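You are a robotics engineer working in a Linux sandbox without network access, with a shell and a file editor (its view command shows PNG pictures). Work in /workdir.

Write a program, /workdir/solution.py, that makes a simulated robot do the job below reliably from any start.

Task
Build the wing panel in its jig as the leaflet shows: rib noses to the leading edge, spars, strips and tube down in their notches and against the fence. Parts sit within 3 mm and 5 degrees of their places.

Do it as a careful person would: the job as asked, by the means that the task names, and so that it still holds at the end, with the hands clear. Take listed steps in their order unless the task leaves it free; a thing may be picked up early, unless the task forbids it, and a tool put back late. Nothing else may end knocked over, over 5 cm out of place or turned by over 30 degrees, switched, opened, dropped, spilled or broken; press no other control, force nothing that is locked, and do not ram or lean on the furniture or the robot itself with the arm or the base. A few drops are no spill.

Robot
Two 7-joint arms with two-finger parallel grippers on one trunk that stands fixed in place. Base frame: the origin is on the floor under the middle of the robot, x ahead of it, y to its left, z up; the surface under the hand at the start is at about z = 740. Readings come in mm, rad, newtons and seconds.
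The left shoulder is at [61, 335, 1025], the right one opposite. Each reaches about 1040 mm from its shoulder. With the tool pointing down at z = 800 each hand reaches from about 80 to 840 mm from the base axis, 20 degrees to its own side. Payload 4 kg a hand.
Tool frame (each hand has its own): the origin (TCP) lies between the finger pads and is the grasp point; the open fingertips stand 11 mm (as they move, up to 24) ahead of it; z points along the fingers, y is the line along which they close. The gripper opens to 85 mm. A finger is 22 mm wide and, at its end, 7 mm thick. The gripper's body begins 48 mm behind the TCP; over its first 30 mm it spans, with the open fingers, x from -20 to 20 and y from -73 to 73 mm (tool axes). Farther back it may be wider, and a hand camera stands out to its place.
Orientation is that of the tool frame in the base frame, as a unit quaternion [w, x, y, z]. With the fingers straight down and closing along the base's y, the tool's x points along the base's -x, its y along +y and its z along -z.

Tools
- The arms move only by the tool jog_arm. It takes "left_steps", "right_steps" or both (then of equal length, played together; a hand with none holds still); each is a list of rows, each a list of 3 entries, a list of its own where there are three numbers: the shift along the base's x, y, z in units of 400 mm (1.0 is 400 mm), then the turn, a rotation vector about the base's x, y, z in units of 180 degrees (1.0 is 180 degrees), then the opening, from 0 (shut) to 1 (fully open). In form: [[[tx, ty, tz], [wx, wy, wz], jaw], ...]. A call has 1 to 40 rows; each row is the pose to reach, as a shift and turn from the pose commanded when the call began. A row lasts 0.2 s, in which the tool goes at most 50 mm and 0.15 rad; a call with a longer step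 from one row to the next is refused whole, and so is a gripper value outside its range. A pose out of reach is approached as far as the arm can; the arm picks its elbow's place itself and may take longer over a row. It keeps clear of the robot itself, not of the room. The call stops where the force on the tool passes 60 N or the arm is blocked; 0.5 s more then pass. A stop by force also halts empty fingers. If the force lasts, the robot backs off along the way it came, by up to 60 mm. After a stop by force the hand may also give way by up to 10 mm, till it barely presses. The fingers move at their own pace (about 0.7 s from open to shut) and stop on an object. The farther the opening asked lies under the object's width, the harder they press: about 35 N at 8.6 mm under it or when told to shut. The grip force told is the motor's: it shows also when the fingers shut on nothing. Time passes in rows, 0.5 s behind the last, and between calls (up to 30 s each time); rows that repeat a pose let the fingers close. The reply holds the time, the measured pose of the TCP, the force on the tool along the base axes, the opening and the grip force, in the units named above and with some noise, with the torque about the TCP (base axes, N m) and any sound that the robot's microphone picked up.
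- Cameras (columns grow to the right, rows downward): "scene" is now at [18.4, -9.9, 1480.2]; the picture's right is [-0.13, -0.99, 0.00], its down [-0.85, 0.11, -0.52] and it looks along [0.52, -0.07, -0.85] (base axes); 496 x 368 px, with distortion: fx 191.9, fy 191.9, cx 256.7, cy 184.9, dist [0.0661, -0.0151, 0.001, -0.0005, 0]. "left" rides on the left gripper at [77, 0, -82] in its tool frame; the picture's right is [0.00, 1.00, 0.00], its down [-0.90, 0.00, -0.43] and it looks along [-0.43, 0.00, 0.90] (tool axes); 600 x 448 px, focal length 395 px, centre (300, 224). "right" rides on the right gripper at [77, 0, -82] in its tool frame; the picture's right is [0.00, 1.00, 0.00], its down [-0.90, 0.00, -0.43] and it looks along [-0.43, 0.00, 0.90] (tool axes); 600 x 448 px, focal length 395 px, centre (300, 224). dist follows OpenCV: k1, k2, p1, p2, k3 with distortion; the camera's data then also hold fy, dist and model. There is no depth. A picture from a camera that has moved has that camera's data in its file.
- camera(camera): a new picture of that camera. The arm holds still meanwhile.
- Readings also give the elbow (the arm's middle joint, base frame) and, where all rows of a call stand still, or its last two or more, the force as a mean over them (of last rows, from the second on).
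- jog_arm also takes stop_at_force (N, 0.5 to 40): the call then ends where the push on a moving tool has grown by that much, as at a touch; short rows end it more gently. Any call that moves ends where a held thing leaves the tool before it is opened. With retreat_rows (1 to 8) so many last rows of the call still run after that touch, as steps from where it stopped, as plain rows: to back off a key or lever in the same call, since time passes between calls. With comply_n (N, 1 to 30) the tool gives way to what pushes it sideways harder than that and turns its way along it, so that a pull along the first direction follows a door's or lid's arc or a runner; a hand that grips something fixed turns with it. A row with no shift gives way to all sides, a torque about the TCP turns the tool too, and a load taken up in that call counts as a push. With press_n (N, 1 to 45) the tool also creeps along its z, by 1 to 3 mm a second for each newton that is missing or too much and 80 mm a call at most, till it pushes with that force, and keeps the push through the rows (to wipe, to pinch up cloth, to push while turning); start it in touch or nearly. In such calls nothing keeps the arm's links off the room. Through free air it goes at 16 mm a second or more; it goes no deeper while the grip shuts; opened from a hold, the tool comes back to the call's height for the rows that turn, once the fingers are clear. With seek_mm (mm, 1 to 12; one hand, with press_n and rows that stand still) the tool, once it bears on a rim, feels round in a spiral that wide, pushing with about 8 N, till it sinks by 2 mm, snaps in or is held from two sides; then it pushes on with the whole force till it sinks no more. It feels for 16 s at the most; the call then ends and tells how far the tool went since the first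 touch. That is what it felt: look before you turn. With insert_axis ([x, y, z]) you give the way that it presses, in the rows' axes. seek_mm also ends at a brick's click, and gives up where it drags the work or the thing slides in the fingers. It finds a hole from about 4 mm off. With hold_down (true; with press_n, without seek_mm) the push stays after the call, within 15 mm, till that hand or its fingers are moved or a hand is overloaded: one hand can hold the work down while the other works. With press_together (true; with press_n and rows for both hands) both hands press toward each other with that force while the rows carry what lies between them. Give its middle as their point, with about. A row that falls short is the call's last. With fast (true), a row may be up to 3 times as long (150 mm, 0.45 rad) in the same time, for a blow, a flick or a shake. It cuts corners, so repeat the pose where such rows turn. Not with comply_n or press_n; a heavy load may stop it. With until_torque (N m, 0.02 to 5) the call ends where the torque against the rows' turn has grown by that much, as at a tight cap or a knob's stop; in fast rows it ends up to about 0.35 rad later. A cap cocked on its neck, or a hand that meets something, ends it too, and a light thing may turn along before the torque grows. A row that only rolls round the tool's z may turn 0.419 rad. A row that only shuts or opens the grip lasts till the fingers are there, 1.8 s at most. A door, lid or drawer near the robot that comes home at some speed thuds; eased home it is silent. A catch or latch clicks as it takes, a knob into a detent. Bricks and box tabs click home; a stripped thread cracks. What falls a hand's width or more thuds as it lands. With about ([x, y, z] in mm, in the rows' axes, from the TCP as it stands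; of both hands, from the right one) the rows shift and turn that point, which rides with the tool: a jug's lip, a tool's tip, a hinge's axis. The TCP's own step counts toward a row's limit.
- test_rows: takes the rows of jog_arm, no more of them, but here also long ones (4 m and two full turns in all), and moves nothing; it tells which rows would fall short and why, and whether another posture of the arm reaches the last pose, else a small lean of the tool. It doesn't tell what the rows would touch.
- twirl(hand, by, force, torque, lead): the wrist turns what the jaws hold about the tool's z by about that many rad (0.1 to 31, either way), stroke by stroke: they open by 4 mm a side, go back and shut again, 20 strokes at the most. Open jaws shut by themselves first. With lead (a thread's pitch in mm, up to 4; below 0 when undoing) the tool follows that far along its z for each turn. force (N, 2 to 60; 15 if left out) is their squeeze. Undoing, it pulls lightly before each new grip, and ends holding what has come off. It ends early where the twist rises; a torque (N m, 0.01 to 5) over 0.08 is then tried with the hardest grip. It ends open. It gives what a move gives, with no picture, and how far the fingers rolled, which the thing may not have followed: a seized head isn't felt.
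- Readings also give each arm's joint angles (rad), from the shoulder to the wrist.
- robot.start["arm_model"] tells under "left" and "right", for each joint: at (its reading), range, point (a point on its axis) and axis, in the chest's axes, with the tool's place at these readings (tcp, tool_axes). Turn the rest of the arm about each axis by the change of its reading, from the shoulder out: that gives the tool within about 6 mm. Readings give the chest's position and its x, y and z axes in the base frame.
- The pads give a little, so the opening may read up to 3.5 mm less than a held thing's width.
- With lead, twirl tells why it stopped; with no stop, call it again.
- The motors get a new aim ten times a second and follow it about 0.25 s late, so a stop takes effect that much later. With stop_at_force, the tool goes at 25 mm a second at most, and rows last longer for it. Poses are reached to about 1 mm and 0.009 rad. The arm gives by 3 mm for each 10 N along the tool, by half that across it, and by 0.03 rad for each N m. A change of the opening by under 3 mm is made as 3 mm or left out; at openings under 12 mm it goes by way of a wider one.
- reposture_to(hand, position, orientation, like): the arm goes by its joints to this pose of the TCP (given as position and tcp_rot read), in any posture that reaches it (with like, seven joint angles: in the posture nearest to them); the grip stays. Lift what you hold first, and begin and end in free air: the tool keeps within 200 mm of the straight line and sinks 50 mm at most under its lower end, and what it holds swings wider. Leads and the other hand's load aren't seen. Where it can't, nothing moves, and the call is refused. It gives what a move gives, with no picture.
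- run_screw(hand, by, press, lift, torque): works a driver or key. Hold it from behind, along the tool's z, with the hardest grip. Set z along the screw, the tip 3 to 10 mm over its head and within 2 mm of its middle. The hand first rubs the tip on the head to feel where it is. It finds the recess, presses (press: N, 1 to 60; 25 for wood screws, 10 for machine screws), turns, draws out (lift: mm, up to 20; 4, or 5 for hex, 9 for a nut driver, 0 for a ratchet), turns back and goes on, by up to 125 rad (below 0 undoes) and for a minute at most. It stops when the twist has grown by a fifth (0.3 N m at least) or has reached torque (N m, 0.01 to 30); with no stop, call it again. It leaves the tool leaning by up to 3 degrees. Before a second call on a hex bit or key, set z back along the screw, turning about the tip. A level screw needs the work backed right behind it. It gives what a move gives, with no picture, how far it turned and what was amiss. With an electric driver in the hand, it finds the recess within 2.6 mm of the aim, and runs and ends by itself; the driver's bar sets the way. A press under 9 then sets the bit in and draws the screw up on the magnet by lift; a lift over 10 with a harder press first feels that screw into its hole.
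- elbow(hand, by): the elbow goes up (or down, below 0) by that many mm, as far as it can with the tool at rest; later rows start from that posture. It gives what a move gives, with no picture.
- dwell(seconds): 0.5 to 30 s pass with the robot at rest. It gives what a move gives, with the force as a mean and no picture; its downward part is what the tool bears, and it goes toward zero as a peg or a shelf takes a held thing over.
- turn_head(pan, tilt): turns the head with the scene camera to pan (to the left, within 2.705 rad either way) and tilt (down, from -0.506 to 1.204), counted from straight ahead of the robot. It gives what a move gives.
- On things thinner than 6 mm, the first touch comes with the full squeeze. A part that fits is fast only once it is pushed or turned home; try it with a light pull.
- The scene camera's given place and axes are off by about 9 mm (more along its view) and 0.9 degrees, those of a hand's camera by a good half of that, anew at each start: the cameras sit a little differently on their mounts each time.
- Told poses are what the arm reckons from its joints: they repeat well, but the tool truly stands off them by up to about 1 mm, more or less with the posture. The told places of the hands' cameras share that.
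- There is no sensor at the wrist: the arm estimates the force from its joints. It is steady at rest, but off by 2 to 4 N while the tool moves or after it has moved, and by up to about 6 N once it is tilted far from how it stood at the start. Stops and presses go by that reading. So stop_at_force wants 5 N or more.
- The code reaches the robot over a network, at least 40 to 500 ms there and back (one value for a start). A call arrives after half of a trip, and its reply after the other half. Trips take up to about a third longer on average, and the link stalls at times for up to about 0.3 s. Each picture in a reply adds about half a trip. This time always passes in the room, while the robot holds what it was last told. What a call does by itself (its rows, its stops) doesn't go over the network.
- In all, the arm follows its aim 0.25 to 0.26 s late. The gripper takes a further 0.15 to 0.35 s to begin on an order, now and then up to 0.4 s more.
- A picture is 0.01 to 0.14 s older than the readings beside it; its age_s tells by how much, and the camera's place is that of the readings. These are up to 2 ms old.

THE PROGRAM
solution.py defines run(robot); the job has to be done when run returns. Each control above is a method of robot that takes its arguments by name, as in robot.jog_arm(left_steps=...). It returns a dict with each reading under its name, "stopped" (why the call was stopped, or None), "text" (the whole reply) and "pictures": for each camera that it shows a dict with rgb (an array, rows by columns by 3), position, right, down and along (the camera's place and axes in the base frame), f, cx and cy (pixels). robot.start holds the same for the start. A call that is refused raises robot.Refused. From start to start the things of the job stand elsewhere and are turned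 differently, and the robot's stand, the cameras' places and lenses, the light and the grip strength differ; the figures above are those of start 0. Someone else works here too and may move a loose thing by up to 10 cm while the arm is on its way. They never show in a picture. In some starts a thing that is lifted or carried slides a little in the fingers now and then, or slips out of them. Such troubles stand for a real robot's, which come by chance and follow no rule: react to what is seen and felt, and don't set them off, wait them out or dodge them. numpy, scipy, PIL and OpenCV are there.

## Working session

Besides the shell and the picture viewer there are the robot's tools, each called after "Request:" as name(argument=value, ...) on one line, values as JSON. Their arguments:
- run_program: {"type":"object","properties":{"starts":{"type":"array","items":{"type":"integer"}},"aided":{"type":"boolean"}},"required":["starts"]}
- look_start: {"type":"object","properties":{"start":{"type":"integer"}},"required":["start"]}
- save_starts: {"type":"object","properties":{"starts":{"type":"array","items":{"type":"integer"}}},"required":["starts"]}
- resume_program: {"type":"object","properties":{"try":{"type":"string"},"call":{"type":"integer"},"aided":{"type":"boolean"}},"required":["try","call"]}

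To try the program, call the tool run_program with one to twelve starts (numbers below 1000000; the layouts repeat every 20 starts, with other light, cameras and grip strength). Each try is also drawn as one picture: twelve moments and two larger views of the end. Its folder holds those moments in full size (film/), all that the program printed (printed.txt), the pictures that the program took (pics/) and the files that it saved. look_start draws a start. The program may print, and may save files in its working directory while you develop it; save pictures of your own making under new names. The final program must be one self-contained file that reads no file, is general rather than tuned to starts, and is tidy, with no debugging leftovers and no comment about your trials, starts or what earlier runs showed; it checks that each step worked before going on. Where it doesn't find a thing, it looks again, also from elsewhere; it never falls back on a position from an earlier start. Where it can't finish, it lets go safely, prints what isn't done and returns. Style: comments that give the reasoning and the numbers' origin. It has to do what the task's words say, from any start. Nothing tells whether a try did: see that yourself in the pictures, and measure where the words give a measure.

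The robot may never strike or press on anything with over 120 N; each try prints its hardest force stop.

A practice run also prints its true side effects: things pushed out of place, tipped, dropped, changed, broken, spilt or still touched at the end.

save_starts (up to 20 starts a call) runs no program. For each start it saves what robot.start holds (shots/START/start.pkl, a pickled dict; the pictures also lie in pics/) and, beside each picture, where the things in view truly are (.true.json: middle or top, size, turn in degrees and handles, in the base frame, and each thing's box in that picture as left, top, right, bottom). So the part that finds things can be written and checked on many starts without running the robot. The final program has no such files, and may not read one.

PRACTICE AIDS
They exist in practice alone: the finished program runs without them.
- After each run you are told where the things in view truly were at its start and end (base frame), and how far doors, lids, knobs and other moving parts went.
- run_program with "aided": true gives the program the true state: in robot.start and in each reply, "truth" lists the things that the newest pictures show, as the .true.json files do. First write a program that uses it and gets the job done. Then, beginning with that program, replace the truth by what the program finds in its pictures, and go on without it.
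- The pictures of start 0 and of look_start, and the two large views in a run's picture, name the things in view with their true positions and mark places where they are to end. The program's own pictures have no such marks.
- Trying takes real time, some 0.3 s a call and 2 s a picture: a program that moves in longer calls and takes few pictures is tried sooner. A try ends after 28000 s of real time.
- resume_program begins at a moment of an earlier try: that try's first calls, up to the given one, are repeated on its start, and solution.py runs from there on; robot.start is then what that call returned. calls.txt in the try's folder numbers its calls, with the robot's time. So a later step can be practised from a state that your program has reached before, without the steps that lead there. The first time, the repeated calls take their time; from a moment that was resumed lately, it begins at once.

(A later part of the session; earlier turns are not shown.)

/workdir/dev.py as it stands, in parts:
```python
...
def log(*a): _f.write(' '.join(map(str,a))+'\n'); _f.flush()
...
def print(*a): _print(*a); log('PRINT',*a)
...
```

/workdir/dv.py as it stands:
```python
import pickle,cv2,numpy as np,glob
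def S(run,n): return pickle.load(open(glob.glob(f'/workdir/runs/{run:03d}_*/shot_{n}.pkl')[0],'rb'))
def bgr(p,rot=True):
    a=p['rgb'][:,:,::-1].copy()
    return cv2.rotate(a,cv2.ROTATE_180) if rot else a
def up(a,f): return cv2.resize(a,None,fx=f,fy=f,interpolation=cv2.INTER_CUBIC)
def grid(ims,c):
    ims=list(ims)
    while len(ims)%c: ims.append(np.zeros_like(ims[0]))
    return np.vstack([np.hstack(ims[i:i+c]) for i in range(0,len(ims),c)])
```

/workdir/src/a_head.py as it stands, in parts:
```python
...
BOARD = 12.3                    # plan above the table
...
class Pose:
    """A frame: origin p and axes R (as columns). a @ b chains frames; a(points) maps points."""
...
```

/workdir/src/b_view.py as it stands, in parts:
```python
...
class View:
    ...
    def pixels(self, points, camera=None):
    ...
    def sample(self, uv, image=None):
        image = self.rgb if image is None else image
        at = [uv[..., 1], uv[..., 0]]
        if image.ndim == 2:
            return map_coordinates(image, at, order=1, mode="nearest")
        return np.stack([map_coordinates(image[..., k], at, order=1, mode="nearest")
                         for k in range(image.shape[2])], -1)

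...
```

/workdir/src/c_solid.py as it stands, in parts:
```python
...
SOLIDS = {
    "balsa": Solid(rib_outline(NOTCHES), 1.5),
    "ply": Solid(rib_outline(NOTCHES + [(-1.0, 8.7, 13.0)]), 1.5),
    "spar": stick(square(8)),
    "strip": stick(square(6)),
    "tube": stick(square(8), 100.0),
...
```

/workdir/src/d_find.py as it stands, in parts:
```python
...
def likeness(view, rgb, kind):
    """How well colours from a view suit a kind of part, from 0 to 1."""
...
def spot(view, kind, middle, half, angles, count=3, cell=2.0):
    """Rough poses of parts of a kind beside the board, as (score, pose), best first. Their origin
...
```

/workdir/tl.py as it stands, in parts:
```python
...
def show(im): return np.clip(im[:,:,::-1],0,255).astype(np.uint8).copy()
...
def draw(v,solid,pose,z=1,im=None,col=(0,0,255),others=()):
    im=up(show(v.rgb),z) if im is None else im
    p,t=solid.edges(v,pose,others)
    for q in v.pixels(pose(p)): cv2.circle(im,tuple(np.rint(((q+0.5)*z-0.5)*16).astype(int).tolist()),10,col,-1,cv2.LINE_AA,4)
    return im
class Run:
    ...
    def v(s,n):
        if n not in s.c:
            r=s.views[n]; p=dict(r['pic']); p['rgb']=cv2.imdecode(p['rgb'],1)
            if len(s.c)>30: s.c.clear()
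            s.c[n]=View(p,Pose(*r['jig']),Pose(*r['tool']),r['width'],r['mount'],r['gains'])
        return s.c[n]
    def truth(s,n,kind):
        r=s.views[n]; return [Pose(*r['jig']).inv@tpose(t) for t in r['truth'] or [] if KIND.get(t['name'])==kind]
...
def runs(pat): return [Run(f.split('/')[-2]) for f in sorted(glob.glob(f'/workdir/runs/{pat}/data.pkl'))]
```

Request:
run_program(starts=[20,21,22,23,25,26,27,28,29,30,31,32], aided=true)

```text
start 20: the program ran to its end; ended at 1008 s after 529 calls; force stops 0; side effects: none; picture: runs/018_start20/film.png
truly, at the start (base frame, mm): plywood rib middle [519.0, -417.0, 769.0], turned -99.0 degrees; plywood rib middle [540.0, -281.0, 769.0], turned -99.0 degrees; plywood rib middle [529.0, -349.0, 769.0], turned -99.0 degrees; balsa rib middle [543.0, -258.0, 769.0], turned -99.0 degrees; balsa rib middle [536.0, -304.0, 769.0], turned -99.0 degrees; balsa rib middle [533.0, -326.0, 769.0], turned -99.0 degrees; balsa rib middle [526.0, -372.0, 769.0], turned -99.0 degrees; balsa rib middle [522.0, -395.0, 769.0], turned -99.0 degrees; balsa rib middle [515.0, -440.0, 769.0], turned -99.0 degrees; trailing edge middle [566.0, 375.0, 756.0], turned 0.0 degrees; leading edge middle [566.0, 333.0, 759.0], turned 0.0 degrees; carbon strip middle [566.0, 301.0, 755.0], turned 0.0 degrees; spruce spar middle [566.0, 272.0, 756.0], turned 0.0 degrees; carbon strip middle [566.0, 243.0, 755.0], turned 0.0 degrees; spruce spar middle [566.0, 214.0, 756.0], turned 0.0 degrees; brass joiner tube middle [318.0, 36.0, 744.0], turned 82.0 degrees
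truly, at the end (base frame, mm): plywood rib middle [506.0, 75.0, 775.0], turned -90.0 degrees; plywood rib middle [506.0, 115.0, 775.0], turned -90.0 degrees; plywood rib middle [506.0, 155.0, 775.0], turned -90.0 degrees; balsa rib middle [506.0, 35.0, 775.0], turned -90.0 degrees; balsa rib middle [506.0, -125.0, 775.0], turned -90.0 degrees; balsa rib middle [506.0, -5.0, 775.0], turned -90.0 degrees; balsa rib middle [506.0, -85.0, 775.0], turned -90.0 degrees; balsa rib middle [506.0, -165.0, 775.0], turned -90.0 degrees; balsa rib middle [506.0, -45.0, 775.0], turned -90.0 degrees; trailing edge middle [418.0, -5.0, 766.0], turned -90.0 degrees; leading edge middle [588.0, -4.0, 769.0], turned -90.0 degrees; carbon strip middle [468.0, -5.0, 778.0], turned -90.0 degrees; spruce spar middle [533.0, -4.0, 766.0], turned -90.0 degrees; carbon strip middle [561.0, -5.0, 782.0], turned -90.0 degrees; spruce spar middle [533.0, -4.0, 785.0], turned -90.0 degrees; brass joiner tube middle [505.0, 110.0, 779.0], turned 90.0 degrees

start 21: the program ran to its end; ended at 1029 s after 535 calls; force stops 0; side effects: none; picture: runs/018_start21/film.png
truly, at the start (base frame, mm): plywood rib middle [381.0, -456.0, 769.0], turned -92.0 degrees; plywood rib middle [385.0, -318.0, 769.0], turned -92.0 degrees; plywood rib middle [383.0, -387.0, 769.0], turned -92.0 degrees; balsa rib middle [386.0, -295.0, 769.0], turned -92.0 degrees; balsa rib middle [384.0, -341.0, 769.0], turned -92.0 degrees; balsa rib middle [384.0, -364.0, 769.0], turned -92.0 degrees; balsa rib middle [382.0, -410.0, 769.0], turned -92.0 degrees; balsa rib middle [381.0, -433.0, 769.0], turned -92.0 degrees; balsa rib middle [380.0, -479.0, 769.0], turned -92.0 degrees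; trailing edge middle [447.0, 368.0, 756.0], turned -5.0 degrees; leading edge middle [443.0, 326.0, 759.0], turned -5.0 degrees; carbon strip middle [441.0, 294.0, 755.0], turned -5.0 degrees; spruce spar middle [438.0, 266.0, 756.0], turned -5.0 degrees; carbon strip middle [436.0, 237.0, 755.0], turned -5.0 degrees; spruce spar middle [433.0, 208.0, 756.0], turned -5.0 degrees; brass joiner tube middle [318.0, 89.0, 744.0], turned 133.0 degrees
truly, at the end (base frame, mm): plywood rib middle [506.0, 25.0, 775.0], turned -90.0 degrees; plywood rib middle [506.0, 105.0, 775.0], turned -90.0 degrees; plywood rib middle [506.0, 65.0, 775.0], turned -90.0 degrees; balsa rib middle [506.0, -15.0, 775.0], turned -90.0 degrees; balsa rib middle [507.0, -175.0, 775.0], turned -90.0 degrees; balsa rib middle [506.0, -55.0, 775.0], turned -90.0 degrees; balsa rib middle [507.0, -215.0, 775.0], turned -90.0 degrees; balsa rib middle [507.0, -135.0, 775.0], turned -90.0 degrees; balsa rib middle [506.0, -95.0, 775.0], turned -90.0 degrees; trailing edge middle [418.0, -54.0, 766.0], turned -90.0 degrees; leading edge middle [588.0, -54.0, 769.0], turned -90.0 degrees; carbon strip middle [562.0, -55.0, 782.0], turned -90.0 degrees; spruce spar middle [534.0, -54.0, 785.0], turned -90.0 degrees; carbon strip middle [469.0, -54.0, 778.0], turned -90.0 degrees; spruce spar middle [533.0, -55.0, 766.0], turned -90.0 degrees; brass joiner tube middle [505.0, 59.0, 779.0], turned 90.0 degrees

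start 22: the program ran to its end; ended at 1088 s after 554 calls; force stops 0; side effects: none; picture: runs/018_start22/film.png
truly, at the start (base frame, mm): plywood rib middle [543.0, -302.0, 769.0], turned -90.0 degrees; plywood rib middle [542.0, -164.0, 769.0], turned -90.0 degrees; plywood rib middle [542.0, -233.0, 769.0], turned -90.0 degrees; balsa rib middle [542.0, -141.0, 769.0], turned -90.0 degrees; balsa rib middle [542.0, -187.0, 769.0], turned -90.0 degrees; balsa rib middle [542.0, -210.0, 769.0], turned -90.0 degrees; balsa rib middle [542.0, -256.0, 769.0], turned -90.0 degrees; balsa rib middle [542.0, -279.0, 769.0], turned -90.0 degrees; balsa rib middle [543.0, -325.0, 769.0], turned -90.0 degrees; trailing edge middle [593.0, 482.0, 756.0], turned -2.0 degrees; leading edge middle [565.0, 432.0, 759.0], turned 178.0 degrees; carbon strip middle [590.0, 408.0, 755.0], turned -2.0 degrees; spruce spar middle [589.0, 379.0, 756.0], turned -2.0 degrees; carbon strip middle [588.0, 350.0, 755.0], turned -2.0 degrees; spruce spar middle [586.0, 321.0, 756.0], turned -2.0 degrees; brass joiner tube middle [408.0, 120.0, 744.0], turned -113.0 degrees
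truly, at the end (base frame, mm): plywood rib middle [606.0, 255.0, 775.0], turned -90.0 degrees; plywood rib middle [606.0, 175.0, 775.0], turned -90.0 degrees; plywood rib middle [606.0, 215.0, 775.0], turned -90.0 degrees; balsa rib middle [606.0, 135.0, 775.0], turned -90.0 degrees; balsa rib middle [606.0, 55.0, 775.0], turned -90.0 degrees; balsa rib middle [606.0, 95.0, 775.0], turned -90.0 degrees; balsa rib middle [606.0, -25.0, 775.0], turned -90.0 degrees; balsa rib middle [606.0, -65.0, 775.0], turned -90.0 degrees; trailing edge middle [518.0, 95.0, 766.0], turned -90.0 degrees; leading edge middle [688.0, 95.0, 769.0], turned -90.0 degrees; carbon strip middle [568.0, 95.0, 778.0], turned -90.0 degrees; spruce spar middle [634.0, 96.0, 785.0], turned -90.0 degrees; carbon strip middle [661.0, 95.0, 782.0], turned -90.0 degrees; spruce spar middle [633.0, 95.0, 766.0], turned -90.0 degrees; brass joiner tube middle [605.0, 210.0, 779.0], turned 90.0 degrees; wing tip middle [599.0, -88.0, 768.0], turned -90.0 degrees
rib 1: the right arm did not get there: it fell short

start 23: the program ran to its end; ended at 1166 s after 592 calls; force stops 0; side effects: none; picture: runs/018_start23/film.png
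truly, at the start (base frame, mm): plywood rib middle [502.0, -543.0, 769.0], turned -106.0 degrees; plywood rib middle [540.0, -410.0, 769.0], turned -106.0 degrees; plywood rib middle [521.0, -476.0, 769.0], turned -106.0 degrees; balsa rib middle [546.0, -388.0, 769.0], turned -106.0 degrees; balsa rib middle [533.0, -432.0, 769.0], turned -106.0 degrees; balsa rib middle [527.0, -454.0, 769.0], turned -106.0 degrees; balsa rib middle [515.0, -499.0, 769.0], turned -106.0 degrees; balsa rib middle [509.0, -521.0, 769.0], turned -106.0 degrees; balsa rib middle [496.0, -565.0, 769.0], turned -106.0 degrees; trailing edge middle [501.0, 308.0, 756.0], turned 2.0 degrees; leading edge middle [502.0, 266.0, 759.0], turned 2.0 degrees; carbon strip middle [503.0, 234.0, 755.0], turned 2.0 degrees; spruce spar middle [504.0, 205.0, 756.0], turned 2.0 degrees; carbon strip middle [505.0, 177.0, 755.0], turned 2.0 degrees; spruce spar middle [506.0, 148.0, 756.0], turned 2.0 degrees; brass joiner tube middle [355.0, 67.0, 744.0], turned -66.0 degrees
truly, at the end (base frame, mm): plywood rib middle [556.0, 55.0, 775.0], turned -90.0 degrees; plywood rib middle [556.0, -25.0, 775.0], turned -90.0 degrees; plywood rib middle [556.0, 15.0, 775.0], turned -90.0 degrees; balsa rib middle [556.0, -64.0, 775.0], turned -90.0 degrees; balsa rib middle [556.0, -184.0, 775.0], turned -90.0 degrees; balsa rib middle [556.0, -104.0, 775.0], turned -90.0 degrees; balsa rib middle [556.0, -265.0, 775.0], turned -90.0 degrees; balsa rib middle [556.0, -225.0, 775.0], turned -90.0 degrees; balsa rib middle [556.0, -144.0, 775.0], turned -90.0 degrees; trailing edge middle [468.0, -104.0, 766.0], turned -90.0 degrees; leading edge middle [638.0, -104.0, 769.0], turned -90.0 degrees;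 carbon strip middle [518.0, -105.0, 778.0], turned -90.0 degrees; spruce spar middle [583.0, -104.0, 785.0], turned -90.0 degrees; carbon strip middle [611.0, -104.0, 782.0], turned -90.0 degrees; spruce spar middle [583.0, -104.0, 766.0], turned -90.0 degrees; brass joiner tube middle [555.0, 10.0, 779.0], turned -90.0 degrees
rib 5: the right arm did not get there: stopped in row 1 (right hand): the held thing left the tool; the commanded pose is now the measured one
wing tip: the right arm did not get there: it fell short
wing tip: the right arm did not get there: it fell short
wing tip: the right arm did not get there: it fell short

start 25: the program ran to its end; ended at 1334 s after 689 calls; force stops 0; side effects: none; picture: runs/018_start25/film.png
truly, at the start (base frame, mm): plywood rib middle [405.0, -322.0, 769.0], turned -91.0 degrees; plywood rib middle [407.0, -184.0, 769.0], turned -91.0 degrees; plywood rib middle [406.0, -253.0, 769.0], turned -91.0 degrees; balsa rib middle [408.0, -161.0, 769.0], turned -91.0 degrees; balsa rib middle [407.0, -207.0, 769.0], turned -91.0 degrees; balsa rib middle [407.0, -230.0, 769.0], turned -91.0 degrees; balsa rib middle [406.0, -276.0, 769.0], turned -91.0 degrees; balsa rib middle [406.0, -299.0, 769.0], turned -91.0 degrees; balsa rib middle [405.0, -345.0, 769.0], turned -91.0 degrees; trailing edge middle [480.0, 492.0, 756.0], turned 14.0 degrees; leading edge middle [491.0, 451.0, 759.0], turned 14.0 degrees; carbon strip middle [499.0, 420.0, 755.0], turned 14.0 degrees; spruce spar middle [506.0, 392.0, 756.0], turned 14.0 degrees; carbon strip middle [513.0, 364.0, 755.0], turned 14.0 degrees; spruce spar middle [520.0, 336.0, 756.0], turned 14.0 degrees; brass joiner tube middle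 [319.0, 174.0, 744.0], turned -27.0 degrees
truly, at the end (base frame, mm): plywood rib middle [507.0, 215.0, 775.0], turned -90.0 degrees; plywood rib middle [507.0, 255.0, 775.0], turned -90.0 degrees; plywood rib middle [507.0, 175.0, 775.0], turned -90.0 degrees; balsa rib middle [507.0, 135.0, 775.0], turned -90.0 degrees; balsa rib middle [506.0, -25.0, 775.0], turned -90.0 degrees; balsa rib middle [506.0, 55.0, 775.0], turned -90.0 degrees; balsa rib middle [506.0, -65.0, 775.0], turned -90.0 degrees; balsa rib middle [506.0, 15.0, 775.0], turned -90.0 degrees; balsa rib middle [506.0, 95.0, 775.0], turned -90.0 degrees; trailing edge middle [475.0, 496.0, 756.0], turned 14.0 degrees; leading edge middle [588.0, 95.0, 769.0], turned -90.0 degrees; carbon strip middle [561.0, 96.0, 782.0], turned -90.0 degrees; spruce spar middle [533.0, 95.0, 766.0], turned -90.0 degrees; carbon strip middle [468.0, 95.0, 778.0], turned -90.0 degrees; spruce spar middle [417.0, 87.0, 766.0], turned -91.0 degrees; brass joiner tube middle [319.0, 174.0, 744.0], turned -27.0 degrees
lower spar: its end did not meet the fence
trailing edge: it does not go into its place
trailing edge: it does not go into its place
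trailing edge: it does not go into its place
joiner tube: the fingers shut to 12.0 mm
joiner tube: the fingers shut to 12.0 mm
joiner tube: the fingers shut to 12.0 mm
top spar: it is not to be found

start 26: the program ran to its end; ended at 1109 s after 536 calls; force stops 0; side effects: none; picture: runs/018_start26/film.png
truly, at the start (base frame, mm): plywood rib middle [663.0, -550.0, 769.0], turned -117.0 degrees; plywood rib middle [726.0, -427.0, 769.0], turned -117.0 degrees; plywood rib middle [694.0, -489.0, 769.0], turned -117.0 degrees; balsa rib middle [737.0, -407.0, 769.0], turned -117.0 degrees; balsa rib middle [716.0, -448.0, 769.0], turned -117.0 degrees; balsa rib middle [705.0, -468.0, 769.0], turned -117.0 degrees; balsa rib middle [684.0, -509.0, 769.0], turned -117.0 degrees; balsa rib middle [673.0, -530.0, 769.0], turned -117.0 degrees; balsa rib middle [652.0, -570.0, 769.0], turned -117.0 degrees; trailing edge middle [627.0, 304.0, 756.0], turned -1.0 degrees; leading edge middle [626.0, 262.0, 759.0], turned -1.0 degrees; carbon strip middle [626.0, 230.0, 755.0], turned -1.0 degrees; spruce spar middle [625.0, 201.0, 756.0], turned -1.0 degrees; carbon strip middle [625.0, 172.0, 755.0], turned -1.0 degrees; spruce spar middle [625.0, 143.0, 756.0], turned -1.0 degrees; brass joiner tube middle [485.0, -60.0, 744.0], turned 118.0 degrees
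truly, at the end (base frame, mm): plywood rib middle [656.0, -25.0, 775.0], turned -90.0 degrees; plywood rib middle [656.0, 15.0, 775.0], turned -90.0 degrees; plywood rib middle [656.0, 55.0, 776.0], turned -90.0 degrees; balsa rib middle [656.0, -65.0, 775.0], turned -90.0 degrees; balsa rib middle [656.0, -265.0, 775.0], turned -90.0 degrees; balsa rib middle [656.0, -105.0, 775.0], turned -90.0 degrees; balsa rib middle [656.0, -185.0, 775.0], turned -90.0 degrees; balsa rib middle [656.0, -225.0, 775.0], turned -90.0 degrees; balsa rib middle [656.0, -145.0, 775.0], turned -90.0 degrees; trailing edge middle [568.0, -105.0, 766.0], turned -90.0 degrees; leading edge middle [738.0, -104.0, 769.0], turned -90.0 degrees; carbon strip middle [618.0, -104.0, 778.0], turned -90.0 degrees; spruce spar middle [683.0, -104.0, 766.0], turned -90.0 degrees; carbon strip middle [711.0, -105.0, 782.0], turned -90.0 degrees; spruce spar middle [683.0, -104.0, 785.0], turned -90.0 degrees; brass joiner tube middle [655.0, 11.0, 779.0], turned 90.0 degrees

start 27: the program ran to its end; ended at 1041 s after 561 calls; force stops 0; side effects: none; picture: runs/018_start27/film.png
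truly, at the start (base frame, mm): plywood rib middle [596.0, -392.0, 769.0], turned -96.0 degrees; plywood rib middle [612.0, -255.0, 769.0], turned -96.0 degrees; plywood rib middle [604.0, -324.0, 769.0], turned -96.0 degrees; balsa rib middle [614.0, -232.0, 769.0], turned -96.0 degrees; balsa rib middle [609.0, -278.0, 769.0], turned -96.0 degrees; balsa rib middle [606.0, -301.0, 769.0], turned -96.0 degrees; balsa rib middle [601.0, -346.0, 769.0], turned -96.0 degrees; balsa rib middle [599.0, -369.0, 769.0], turned -96.0 degrees; balsa rib middle [594.0, -415.0, 769.0], turned -96.0 degrees; trailing edge middle [626.0, 438.0, 756.0], turned -2.0 degrees; leading edge middle [625.0, 396.0, 759.0], turned -2.0 degrees; carbon strip middle [623.0, 364.0, 755.0], turned -2.0 degrees; spruce spar middle [622.0, 335.0, 756.0], turned -2.0 degrees; carbon strip middle [621.0, 307.0, 755.0], turned -2.0 degrees; spruce spar middle [620.0, 278.0, 756.0], turned -2.0 degrees; brass joiner tube middle [458.0, 190.0, 744.0], turned -78.0 degrees
truly, at the end (base frame, mm): plywood rib middle [656.0, 165.0, 775.0], turned -90.0 degrees; plywood rib middle [656.0, 205.0, 775.0], turned -90.0 degrees; plywood rib middle [656.0, 126.0, 775.0], turned -90.0 degrees; balsa rib middle [656.0, 85.0, 775.0], turned -90.0 degrees; balsa rib middle [656.0, -75.0, 775.0], turned -90.0 degrees; balsa rib middle [656.0, 5.0, 775.0], turned -90.0 degrees; balsa rib middle [656.0, -115.0, 775.0], turned -90.0 degrees; balsa rib middle [656.0, 45.0, 775.0], turned -90.0 degrees; balsa rib middle [656.0, -34.0, 775.0], turned -90.0 degrees; trailing edge middle [568.0, 46.0, 766.0], turned -90.0 degrees; leading edge middle [738.0, 45.0, 769.0], turned -90.0 degrees; carbon strip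 middle [618.0, 46.0, 778.0], turned -90.0 degrees; spruce spar middle [683.0, 46.0, 766.0], turned -90.0 degrees; carbon strip middle [711.0, 46.0, 782.0], turned -90.0 degrees; spruce spar middle [683.0, 46.0, 785.0], turned -90.0 degrees; brass joiner tube middle [655.0, 160.0, 779.0], turned -90.0 degrees

start 28: the program ran to its end; ended at 1176 s after 529 calls; force stops 0; side effects: none; picture: runs/018_start28/film.png
truly, at the start (base frame, mm): plywood rib middle [502.0, -459.0, 769.0], turned -79.0 degrees; plywood rib middle [476.0, -323.0, 769.0], turned -79.0 degrees; plywood rib middle [489.0, -391.0, 769.0], turned -79.0 degrees; balsa rib middle [472.0, -301.0, 769.0], turned -79.0 degrees; balsa rib middle [481.0, -346.0, 769.0], turned -79.0 degrees; balsa rib middle [485.0, -369.0, 769.0], turned -79.0 degrees; balsa rib middle [494.0, -414.0, 769.0], turned -79.0 degrees; balsa rib middle [498.0, -436.0, 769.0], turned -79.0 degrees; balsa rib middle [507.0, -482.0, 769.0], turned -79.0 degrees; trailing edge middle [460.0, 410.0, 756.0], turned -3.0 degrees; leading edge middle [458.0, 368.0, 759.0], turned -3.0 degrees; carbon strip middle [456.0, 336.0, 755.0], turned -3.0 degrees; spruce spar middle [454.0, 307.0, 756.0], turned -3.0 degrees; carbon strip middle [452.0, 278.0, 755.0], turned -3.0 degrees; spruce spar middle [451.0, 250.0, 756.0], turned -3.0 degrees; brass joiner tube middle [308.0, 148.0, 744.0], turned 22.0 degrees
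truly, at the end (base frame, mm): plywood rib middle [505.0, 155.0, 775.0], turned -90.0 degrees; plywood rib middle [505.0, 115.0, 775.0], turned -90.0 degrees; plywood rib middle [505.0, 75.0, 775.0], turned -90.0 degrees; balsa rib middle [506.0, -5.0, 775.0], turned -90.0 degrees; balsa rib middle [506.0, -125.0, 775.0], turned -90.0 degrees; balsa rib middle [506.0, -165.0, 775.0], turned -90.0 degrees; balsa rib middle [506.0, -85.0, 775.0], turned -90.0 degrees; balsa rib middle [506.0, 35.0, 775.0], turned -90.0 degrees; balsa rib middle [506.0, -45.0, 775.0], turned -90.0 degrees; trailing edge middle [418.0, -4.0, 766.0], turned 90.0 degrees; leading edge middle [588.0, -4.0, 769.0], turned -90.0 degrees; carbon strip middle [468.0, -4.0, 778.0], turned -90.0 degrees; spruce spar middle [533.0, -5.0, 766.0], turned -90.0 degrees; carbon strip middle [561.0, -4.0, 782.0], turned -90.0 degrees; spruce spar middle [533.0, -5.0, 785.0], turned -90.0 degrees; brass joiner tube middle [504.0, 110.0, 779.0], turned -90.0 degrees

start 29: the program ran to its end; ended at 1212 s after 670 calls; force stops 0; side effects: none; picture: runs/018_start29/film.png
truly, at the start (base frame, mm): plywood rib middle [496.0, -539.0, 769.0], turned -103.0 degrees; plywood rib middle [526.0, -404.0, 769.0], turned -103.0 degrees; plywood rib middle [511.0, -471.0, 769.0], turned -103.0 degrees; balsa rib middle [532.0, -382.0, 769.0], turned -103.0 degrees; balsa rib middle [521.0, -427.0, 769.0], turned -103.0 degrees; balsa rib middle [516.0, -449.0, 769.0], turned -103.0 degrees; balsa rib middle [506.0, -494.0, 769.0], turned -103.0 degrees; balsa rib middle [501.0, -516.0, 769.0], turned -103.0 degrees; balsa rib middle [491.0, -561.0, 769.0], turned -103.0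 degrees; trailing edge middle [601.0, 298.0, 756.0], turned -9.0 degrees; leading edge middle [594.0, 257.0, 759.0], turned -9.0 degrees; carbon strip middle [589.0, 225.0, 755.0], turned -9.0 degrees; spruce spar middle [584.0, 197.0, 756.0], turned -9.0 degrees; carbon strip middle [580.0, 168.0, 755.0], turned -9.0 degrees; spruce spar middle [575.0, 139.0, 756.0], turned -9.0 degrees; brass joiner tube middle [415.0, -22.0, 744.0], turned 146.0 degrees
truly, at the end (base frame, mm): plywood rib middle [607.0, 55.0, 775.0], turned -90.0 degrees; plywood rib middle [607.0, 15.0, 775.0], turned -90.0 degrees; plywood rib middle [606.0, -25.0, 775.0], turned -90.0 degrees; balsa rib middle [606.0, -65.0, 775.0], turned -90.0 degrees; balsa rib middle [606.0, -225.0, 775.0], turned -90.0 degrees; balsa rib middle [606.0, -105.0, 775.0], turned -90.0 degrees; balsa rib middle [606.0, -265.0, 775.0], turned -90.0 degrees; balsa rib middle [606.0, -145.0, 775.0], turned -90.0 degrees; balsa rib middle [606.0, -185.0, 775.0], turned -90.0 degrees; trailing edge middle [518.0, -104.0, 766.0], turned -90.0 degrees; leading edge middle [688.0, -104.0, 769.0], turned -90.0 degrees; carbon strip middle [568.0, -104.0, 778.0], turned -90.0 degrees; spruce spar middle [633.0, -105.0, 785.0], turned -90.0 degrees; carbon strip middle [661.0, -104.0, 782.0], turned -90.0 degrees; spruce spar middle [633.0, -105.0, 766.0], turned -90.0 degrees; brass joiner tube middle [415.0, -22.0, 744.0], turned 146.0 degrees
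rib 6: the right arm did not get there: stopped in row 2 (right hand): the held thing left the tool; the commanded pose is now the measured one
joiner tube: its end did not meet the fence
joiner tube: its end did not meet the fence
joiner tube: its end did not meet the fence
wing tip: the right arm did not get there: it fell short
wing tip: the right arm did not get there: it fell short
wing tip: the right arm did not get there: it fell short

start 30: the program ran to its end; ended at 1044 s after 544 calls; force stops 0; side effects: none; picture: runs/018_start30/film.png
truly, at the start (base frame, mm): plywood rib middle [577.0, -476.0, 769.0], turned -90.0 degrees; plywood rib middle [576.0, -338.0, 769.0], turned -90.0 degrees; plywood rib middle [577.0, -407.0, 769.0], turned -90.0 degrees; balsa rib middle [576.0, -315.0, 769.0], turned -90.0 degrees; balsa rib middle [576.0, -361.0, 769.0], turned -90.0 degrees; balsa rib middle [576.0, -384.0, 769.0], turned -90.0 degrees; balsa rib middle [577.0, -430.0, 769.0], turned -90.0 degrees; balsa rib middle [577.0, -453.0, 769.0], turned -90.0 degrees; balsa rib middle [577.0, -499.0, 769.0], turned -90.0 degrees; trailing edge middle [592.0, 352.0, 756.0], turned -3.0 degrees; leading edge middle [590.0, 310.0, 759.0], turned -3.0 degrees; carbon strip middle [589.0, 278.0, 755.0], turned -3.0 degrees; spruce spar middle [588.0, 249.0, 756.0], turned -3.0 degrees; carbon strip middle [586.0, 220.0, 755.0], turned -3.0 degrees; spruce spar middle [585.0, 191.0, 756.0], turned -3.0 degrees; brass joiner tube middle [480.0, 31.0, 744.0], turned 46.0 degrees
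truly, at the end (base frame, mm): plywood rib middle [657.0, 66.0, 775.0], turned -90.0 degrees; plywood rib middle [657.0, 105.0, 775.0], turned -90.0 degrees; plywood rib middle [657.0, 25.0, 775.0], turned -90.0 degrees; balsa rib middle [657.0, -15.0, 775.0], turned -90.0 degrees; balsa rib middle [656.0, -175.0, 775.0], turned -90.0 degrees; balsa rib middle [656.0, -135.0, 775.0], turned -90.0 degrees; balsa rib middle [656.0, -95.0, 775.0], turned -90.0 degrees; balsa rib middle [656.0, -215.0, 775.0], turned -90.0 degrees; balsa rib middle [656.0, -55.0, 775.0], turned -90.0 degrees; trailing edge middle [568.0, -54.0, 766.0], turned -90.0 degrees; leading edge middle [738.0, -55.0, 769.0], turned -90.0 degrees; carbon strip middle [618.0, -54.0, 778.0], turned -90.0 degrees; spruce spar middle [683.0, -54.0, 785.0], turned -90.0 degrees; carbon strip middle [712.0, -55.0, 782.0], turned -90.0 degrees; spruce spar middle [683.0, -54.0, 766.0], turned -90.0 degrees; brass joiner tube middle [656.0, 60.0, 779.0], turned -90.0 degrees

start 31: the program ran to its end; ended at 1181 s after 582 calls; force stops 0; side effects: none; picture: runs/018_start31/film.png
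truly, at the start (base frame, mm): plywood rib middle [636.0, -436.0, 769.0], turned -66.0 degrees; plywood rib middle [580.0, -310.0, 769.0], turned -66.0 degrees; plywood rib middle [608.0, -373.0, 769.0], turned -66.0 degrees; balsa rib middle [571.0, -289.0, 769.0], turned -66.0 degrees; balsa rib middle [590.0, -331.0, 769.0], turned -66.0 degrees; balsa rib middle [599.0, -352.0, 769.0], turned -66.0 degrees; balsa rib middle [618.0, -394.0, 769.0], turned -66.0 degrees; balsa rib middle [627.0, -415.0, 769.0], turned -66.0 degrees; balsa rib middle [646.0, -457.0, 769.0], turned -66.0 degrees; trailing edge middle [575.0, 405.0, 756.0], turned 0.0 degrees; leading edge middle [575.0, 363.0, 759.0], turned 0.0 degrees; carbon strip middle [575.0, 331.0, 755.0], turned 0.0 degrees; spruce spar middle [574.0, 302.0, 756.0], turned 0.0 degrees; carbon strip middle [574.0, 273.0, 755.0], turned 0.0 degrees; spruce spar middle [574.0, 244.0, 756.0], turned 0.0 degrees; brass joiner tube middle [447.0, -86.0, 744.0], turned 117.0 degrees
truly, at the end (base frame, mm): plywood rib middle [607.0, 155.0, 775.0], turned -90.0 degrees; plywood rib middle [607.0, 75.0, 775.0], turned -90.0 degrees; plywood rib middle [607.0, 115.0, 775.0], turned -90.0 degrees; balsa rib middle [607.0, 35.0, 775.0], turned -90.0 degrees; balsa rib middle [606.0, -124.0, 775.0], turned -90.0 degrees; balsa rib middle [606.0, -5.0, 775.0], turned -90.0 degrees; balsa rib middle [606.0, -85.0, 775.0], turned -90.0 degrees; balsa rib middle [623.0, -407.0, 765.0], turned 148.0 degrees; balsa rib middle [606.0, -45.0, 775.0], turned -90.0 degrees; trailing edge middle [518.0, -4.0, 766.0], turned -90.0 degrees; leading edge middle [688.0, -4.0, 769.0], turned -90.0 degrees; carbon strip middle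 [568.0, -4.0, 778.0], turned -90.0 degrees; spruce spar middle [633.0, -4.0, 785.0], turned -90.0 degrees; carbon strip middle [661.0, -4.0, 782.0], turned -90.0 degrees; spruce spar middle [633.0, -5.0, 766.0], turned -90.0 degrees; brass joiner tube middle [606.0, 111.0, 779.0], turned 90.0 degrees
rib 4: the right arm did not get there: stopped in row 1 (right hand): the held thing left the tool; the commanded pose is now the measured one
rib 9: it lies out of reach
rib 9: it is not to be found

start 32: the program ran to its end; ended at 1185 s after 644 calls; force stops 0; side effects: none; picture: runs/018_start32/film.png
truly, at the start (base frame, mm): plywood rib middle [490.0, -419.0, 769.0], turned -105.0 degrees; plywood rib middle [526.0, -285.0, 769.0], turned -105.0 degrees; plywood rib middle [508.0, -352.0, 769.0], turned -105.0 degrees; balsa rib middle [532.0, -263.0, 769.0], turned -105.0 degrees; balsa rib middle [520.0, -307.0, 769.0], turned -105.0 degrees; balsa rib middle [514.0, -330.0, 769.0], turned -105.0 degrees; balsa rib middle [502.0, -374.0, 769.0], turned -105.0 degrees; balsa rib middle [496.0, -396.0, 769.0], turned -105.0 degrees; balsa rib middle [484.0, -441.0, 769.0], turned -105.0 degrees; trailing edge middle [439.0, 459.0, 756.0], turned 5.0 degrees; leading edge middle [443.0, 417.0, 759.0], turned 5.0 degrees; carbon strip middle [445.0, 386.0, 755.0], turned 5.0 degrees; spruce spar middle [448.0, 357.0, 756.0], turned 5.0 degrees; carbon strip middle [450.0, 328.0, 755.0], turned 5.0 degrees; spruce spar middle [452.0, 299.0, 756.0], turned 5.0 degrees; brass joiner tube middle [309.0, 139.0, 744.0], turned 35.0 degrees
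truly, at the end (base frame, mm): plywood rib middle [506.0, 205.0, 775.0], turned -90.0 degrees; plywood rib middle [506.0, 165.0, 775.0], turned -90.0 degrees; plywood rib middle [506.0, 125.0, 775.0], turned -90.0 degrees; balsa rib middle [506.0, 85.0, 775.0], turned -90.0 degrees; balsa rib middle [507.0, -75.0, 775.0], turned -90.0 degrees; balsa rib middle [507.0, 5.0, 775.0], turned -90.0 degrees; balsa rib middle [507.0, -115.0, 775.0], turned -90.0 degrees; balsa rib middle [507.0, -35.0, 775.0], turned -90.0 degrees; balsa rib middle [506.0, 45.0, 775.0], turned -90.0 degrees; trailing edge middle [418.0, 45.0, 766.0], turned -90.0 degrees; leading edge middle [588.0, 45.0, 769.0], turned -90.0 degrees; carbon strip middle [468.0, 45.0, 778.0], turned -90.0 degrees; spruce spar middle [533.0, 46.0, 766.0], turned -90.0 degrees; carbon strip middle [561.0, 45.0, 782.0], turned -90.0 degrees; spruce spar middle [455.0, 293.0, 756.0], turned 5.0 degrees; brass joiner tube middle [309.0, 139.0, 744.0], turned 35.0 degrees
joiner tube: the fingers met something on the way down
joiner tube: the fingers met something on the way down
joiner tube: the fingers met something on the way down
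top spar: it does not go into its place
top spar: it does not go into its place
top spar: it does not go into its place
```

```bash
cd /workdir
python3 ev.py '018_*' 0
```

```text
018_start20 end 1007.5 worst 1.3 OK
   slides 126:rib 3/lower[ 1  0 -2]t5w3.2
018_start21 end 1028.8 worst 2.0 OK
018_start22 end 1087.6 worst 1.2 OK
   slides 80:rib 1/insert[ 2 -2  1]t2w2.7 100:rib 1/insert[-3 -1  1]t1w2.7
018_start23 end 1165.9 worst 1.2 OK
   slides 119:rib 3/insert[0 0 5]t3w2.9 170:rib 5/pick[ 0 -1 16]t0w0.0 171:rib 5/pick[0 0 7]t0w0.0 216:rib 6/insert[0 1 3]t1w3.2
018_start25 end 1333.8 worst 1.2 BAD trailing edge[ 57. 400. -10.]y104t0 joiner tube[-186.  -37.  -34.]y63t0 top spar[ -0.  -1. -19.]y0t0
   slides 37:lower spar/feel_fence[ 2 -1 17]t0w0.0 360:trailing edge/feel_fence[0 0 2]t1w24.8
018_start26 end 1108.9 worst 1.2 OK
   slides 65:rib 1/insert[0 0 5]t2w3.2 98:rib 2/lower[ 0  0 -2]t5w3.2 292:rib 9/lower[0 0 2]t1w3.2 294:rib 9/lower[ 0  0 -2]t5w3.2 347:trailing edge/pick[0 0 4]t3w24.8 422:wing tip/insert[ 3 -1  0]t1w26.4
018_start27 end 1041.1 worst 1.4 OK
018_start28 end 1175.4 worst 1.5 BAD trailing edge[0. 0. 0.]y180t0
018_start29 end 1211.6 worst 1.4 BAD joiner tube[-190.  -32.  -34.]y56t0
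   slides 146:rib 4/insert[1 0 3]t1w3.1 196:rib 6/pick[-1  0 62]t0w0.0 325:leading edge/lower[-1  0  3]t7w12.0 395:joiner tube/pick[-1 -1 15]t0w7.7 396:joiner tube/pick[ 2  1 61]t0w7.7 397:joiner tube/feel_fence[ 122 -143    0]t0w7.7 398:joiner tube/feel_fence[ -1   0 -13]t0w7.7 399:joiner tube/feel_fence[  0   0 -23]t0w7.7 400:joiner tube/feel_fence[19  0  0]t0w7.7 420:joiner tube/pick[ 0  1 15]t0w7.7 421:joiner tube/pick[ 1  0 62]t0w7.7 422:joiner tube/feel_fence[ 115 -144    0]t0w7.7
018_start30 end 1044.3 worst 1.7 OK
018_start31 end 1181.3 worst 1.4 BAD rib 9[-0. 41.  0.]y-0t0
   slides 99:rib 2/insert[0 0 4]t3w2.9 152:rib 4/pick[-1 -8 65]t94w0.0 153:rib 4/insert[-3 -9 -2]t13w0.0 194:rib 5/insert[1 0 5]t3w3.2
018_start32 end 1185.0 worst 1.3 BAD joiner tube[-196.  -22.  -34.]y-55t0 top spar[ -0.   0. -19.]y-0t0
```

```bash
cd /workdir && for s in 25 29 32; do echo == $s; grep -A9 "call.*joiner tube" runs/018_start$s/log.txt | cut -c1-170; done; cat > t32.py <<'E'
from tl import *
ims=[]
for s in (25,29,32):
    r=Run(f'018_start{s}'); f=[f for f in r.fits if f['kind']=='tube' and f['step']=='approach'][1]; n=f['views'][0]
    P=Pose(*f['pose'])
    ims+=[draw(r.v(k),SOLIDS['tube'],P) for k in ([m for m in range(n) if r.views[m]['step']=='locate'][-1],n-1,n)]
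cv2.imwrite('v/a.png',grid(ims,3))
E
python3 t32.py
```

```text
== 25
1017s call 533 joiner tube
   spot 105 tube [(0.36, -122, 380, 84), (0.32, -142, 368, 108), (0.29, -50, 228, 105)]
   examine 106 0.43 [0.24, 0.43] [ 8.08  0.96  0.    0.    0.   -0.31] T[-313.8   29.4    0.1] y-21 t0
   examine 107 0.74 [0.34, 0.74] [-2.55 11.31  0.    0.    0.   -3.86] T[-265.8  101.8    0.1] y-41 t0
   examine 108 1.19 [0.67, 1.19] [ -0.92 -21.07   0.     0.     0.    -0.54] T[-109.2  189.7    0.1] y-41 t0
   grip [90. -0.  0.] [  0.  -16.   10.2]
   fit approach [109] [-2.04 -0.    0.    0.    0.    0.04] [0.49 0.21] T[ 111.1 -189.7    0.1] y139 t0
   fit approach [109] [2.06 0.   0.   0.   0.   0.04] [0.49 0.21] T[-111.1  189.7    0.1] y-41 t0
   TROUBLE 550 pick the fingers shut to 12.0 mm
PRINT joiner tube: the fingers shut to 12.0 mm
== 29
705s call 383 joiner tube
   spot 87 tube [(0.36, -78, 312, 87), (0.32, -90, 258, 90), (0.3, -134, 326, 87)]
   examine 88 1.19 [0.92, 1.19] [  1.04 -23.04   0.     0.     0.    -6.28] T[-249.2   97.6   -1.1] y155 t0
   grip [90. -0.  0.] [  0.  -16.   10.2]
   fit approach [89] [ 5.35 -0.    0.    0.    0.    0.11] [0.62 0.34] T[243.7 -98.1  -1.1] y-25 t0
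   fit approach [89] [-5.32 -0.    0.    0.    0.    0.11] [0.62 0.34] T[-243.7   98.1   -1.1] y155 t0
   TROUBLE 400 feel_fence its end did not meet the fence
   TROUBLE 400 insert its end did not meet the fence
PRINT joiner tube: its end did not meet the fence
   spot 90 tube [(0.36, -78, 318, 75), (0.32, -90, 258, 90), (0.3, -136, 328, 87)]
== 32
692s call 366 joiner tube
   spot 82 tube [(0.33, -68, 254, 102), (0.3, -156, 324, 12), (0.28, -180, -134, 162)]
   examine 83 1.0 [0.75, 1.0] [  3.36 -12.82   0.     0.     0.    -7.24] T[-152.   154.3    0.4] y30 t0
   grip [90. -0.  0.] [  0.  -16.   10.2]
   fit approach [84] [-2.17  0.    0.    0.    0.   -0.24] [0.55 0.4 ] T[ 154.8 -153.6    0.4] y-150 t0
   fit approach [84] [ 2.11 -0.    0.    0.    0.   -0.24] [0.55 0.4 ] T[-154.8  153.6    0.4] y30 t0
    STOP 376 pick the force on the tool changed by as much
   TROUBLE 376 pick the fingers met something on the way down
PRINT joiner tube: the fingers met something on the way down
   spot 85 tube [(0.32, -70, 254, 102), (0.3, -156, 324, 12), (0.28, -180, -134, 162)]
```

View /workdir/v/a.png

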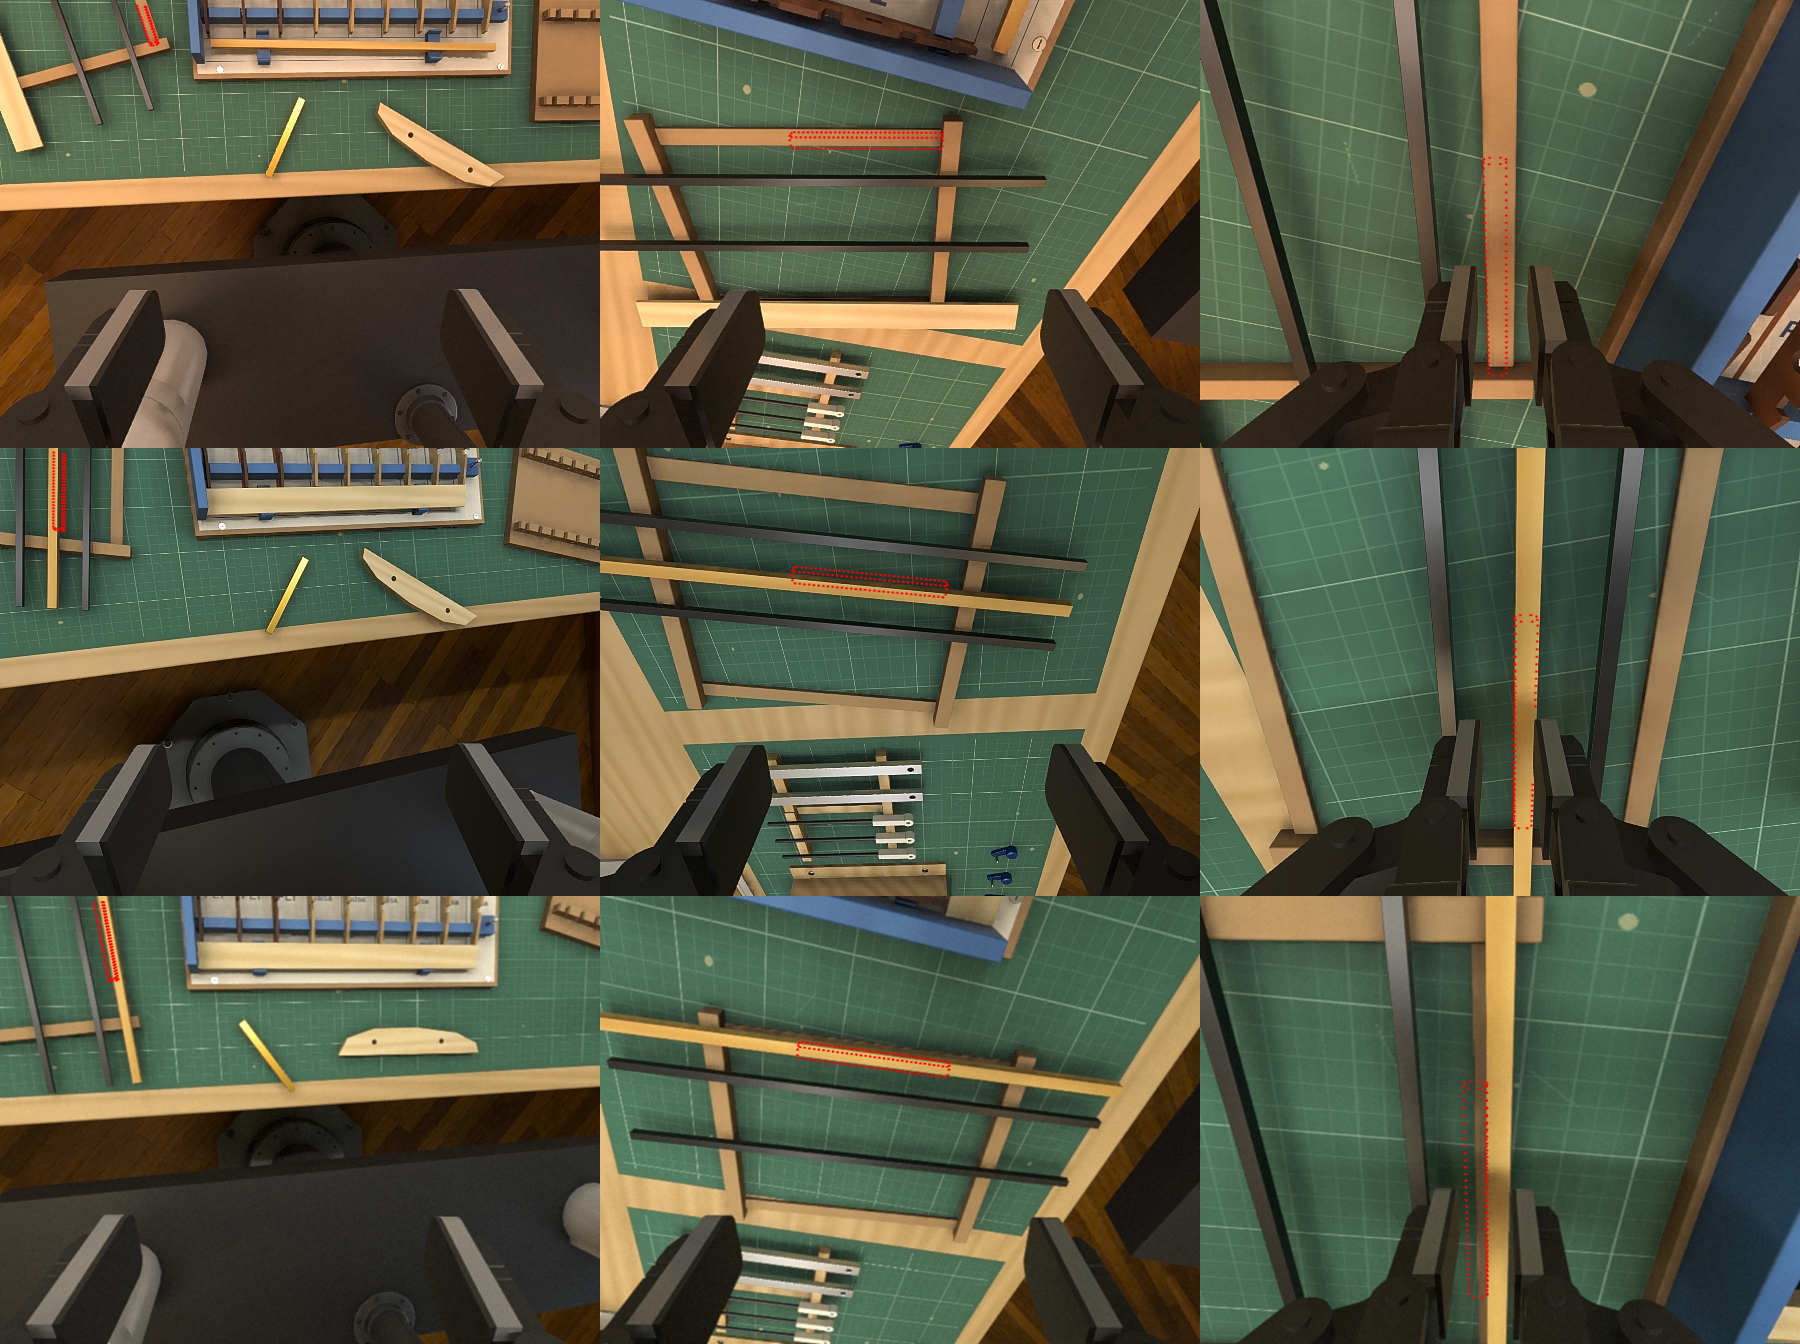

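```bash
cd /workdir && cat > t33.py <<'E'
from tl import *
ims=[]
for r in runs('01[578]_*'):
    ns=[n for n,v in enumerate(r.views) if v['part']=='joiner tube' and v['step']=='locate'][:1]
    for n in ns:
        v=r.v(n); T=r.truth(n,'tube')[0]; pts=T(np.c_[np.zeros(3),[-35,0,35],np.full(3,7.)]); c=v.sample(v.pixels(pts))
        L=np.log(c*v.gains+0.03); F=spot(v,'tube',T.p*(1,1,0)+(0,0,-BOARD),np.array([6.,6]),np.arange(0,180,3),1)
        print(r.name[4:],T.p[:2].round(),c.astype(int).tolist(),np.c_[L[:,0]-L[:,1],L[:,2]-L[:,1],L[:,1]].round(1).tolist(),likeness(v,c,'tube').round(1),round(F[0][0],2))
        u=v.pixels(T.p).astype(int); im=np.pad(show(v.rgb),((60,60),(60,60),(0,0))); ims.append(up(im[u[1]:u[1]+120,u[0]:u[0]+120],2))
cv2.imwrite('v/a.png',grid(ims,5))
E
python3 t33.py
```

```text
start24 [-168.   85.] [[240, 244, 173], [238, 209, 87], [181, 148, 49]] [[0.0, -0.2, 0.3], [0.1, -0.7, 0.1], [0.2, -0.9, -0.2]] [0.2 1.  1. ] 0.57
start26 [-171.   43.] [[255, 229, 102], [254, 254, 141], [255, 254, 168]] [[0.0, -0.6, 0.1], [-0.1, -0.4, 0.2], [-0.1, -0.3, 0.2]] [1. 1. 1.] 0.62
start35 [-180.  117.] [[253, 253, 208], [251, 253, 249], [253, 254, 253]] [[-0.1, -0.1, -0.1], [-0.1, 0.1, -0.1], [-0.1, 0.1, -0.1]] [1. 1. 1.] 0.52
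start20 [-187.   41.] [[250, 232, 120], [242, 210, 94], [235, 197, 84]] [[0.1, -0.5, 0.0], [0.1, -0.7, -0.1], [0.2, -0.7, -0.1]] [1. 1. 1.] 0.66
start21 [-189.  143.] [[187, 156, 59], [220, 189, 78], [243, 238, 127]] [[0.2, -0.9, -0.2], [0.2, -0.8, -0.0], [0.1, -0.5, 0.2]] [1. 1. 1.] 0.51
start22 [-199.   25.] [[194, 160, 55], [214, 188, 79], [217, 210, 109]] [[0.2, -0.9, -0.0], [0.1, -0.7, 0.1], [0.0, -0.5, 0.2]] [1. 1. 1.] 0.67
start23 [-202.  172.] [[250, 203, 76], [228, 180, 64], [208, 161, 54]] [[0.2, -0.8, 0.1], [0.2, -0.9, -0.1], [0.2, -0.9, -0.2]] [1. 1. 1.] 0.63
start25 [-186.   79.] [[255, 254, 170], [254, 228, 96], [252, 174, 55]] [[-0.2, -0.2, 0.2], [-0.1, -0.6, 0.1], [0.2, -0.9, -0.2]] [1. 1. 1.] 0.08
start26 [-171.   43.] [[254, 223, 99], [254, 248, 136], [255, 255, 167]] [[0.1, -0.7, 0.1], [-0.0, -0.5, 0.2], [-0.1, -0.3, 0.2]] [1. 1. 1.] 0.63
start27 [-198.  145.] [[255, 254, 227], [255, 255, 202], [255, 254, 177]] [[-0.0, -0.1, 0.0], [-0.0, -0.2, 0.0], [-0.0, -0.3, 0.0]] [1. 1. 1.] 0.62
start28 [-199.  154.] [[255, 251, 143], [230, 192, 82], [177, 144, 58]] [[0.0, -0.5, 0.2], [0.2, -0.8, -0.1], [0.2, -0.8, -0.3]] [1. 1. 1.] 0.09
start29 [-191.   82.] [[203, 162, 60], [243, 213, 94], [251, 247, 158]] [[0.2, -0.8, -0.2], [0.1, -0.7, 0.1], [-0.0, -0.3, 0.2]] [1. 1. 1.] 0.15
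start30 [-176.   85.] [[220, 228, 209], [227, 230, 200], [223, 223, 137]] [[-0.0, 0.1, 0.1], [-0.0, 0.0, 0.1], [-0.0, -0.3, 0.1]] [0.8 0.9 1. ] 0.57
start31 [-158.  -82.] [[225, 215, 119], [223, 218, 135], [223, 220, 135]] [[0.0, -0.4, 0.1], [-0.0, -0.3, 0.2], [-0.0, -0.3, 0.2]] [1. 1. 1.] 0.6
start32 [-197.   96.] [[255, 253, 134], [251, 196, 69], [195, 149, 48]] [[-0.0, -0.5, 0.2], [0.2, -0.9, -0.1], [0.2, -0.9, -0.4]] [1. 1. 1.] 0.11
```

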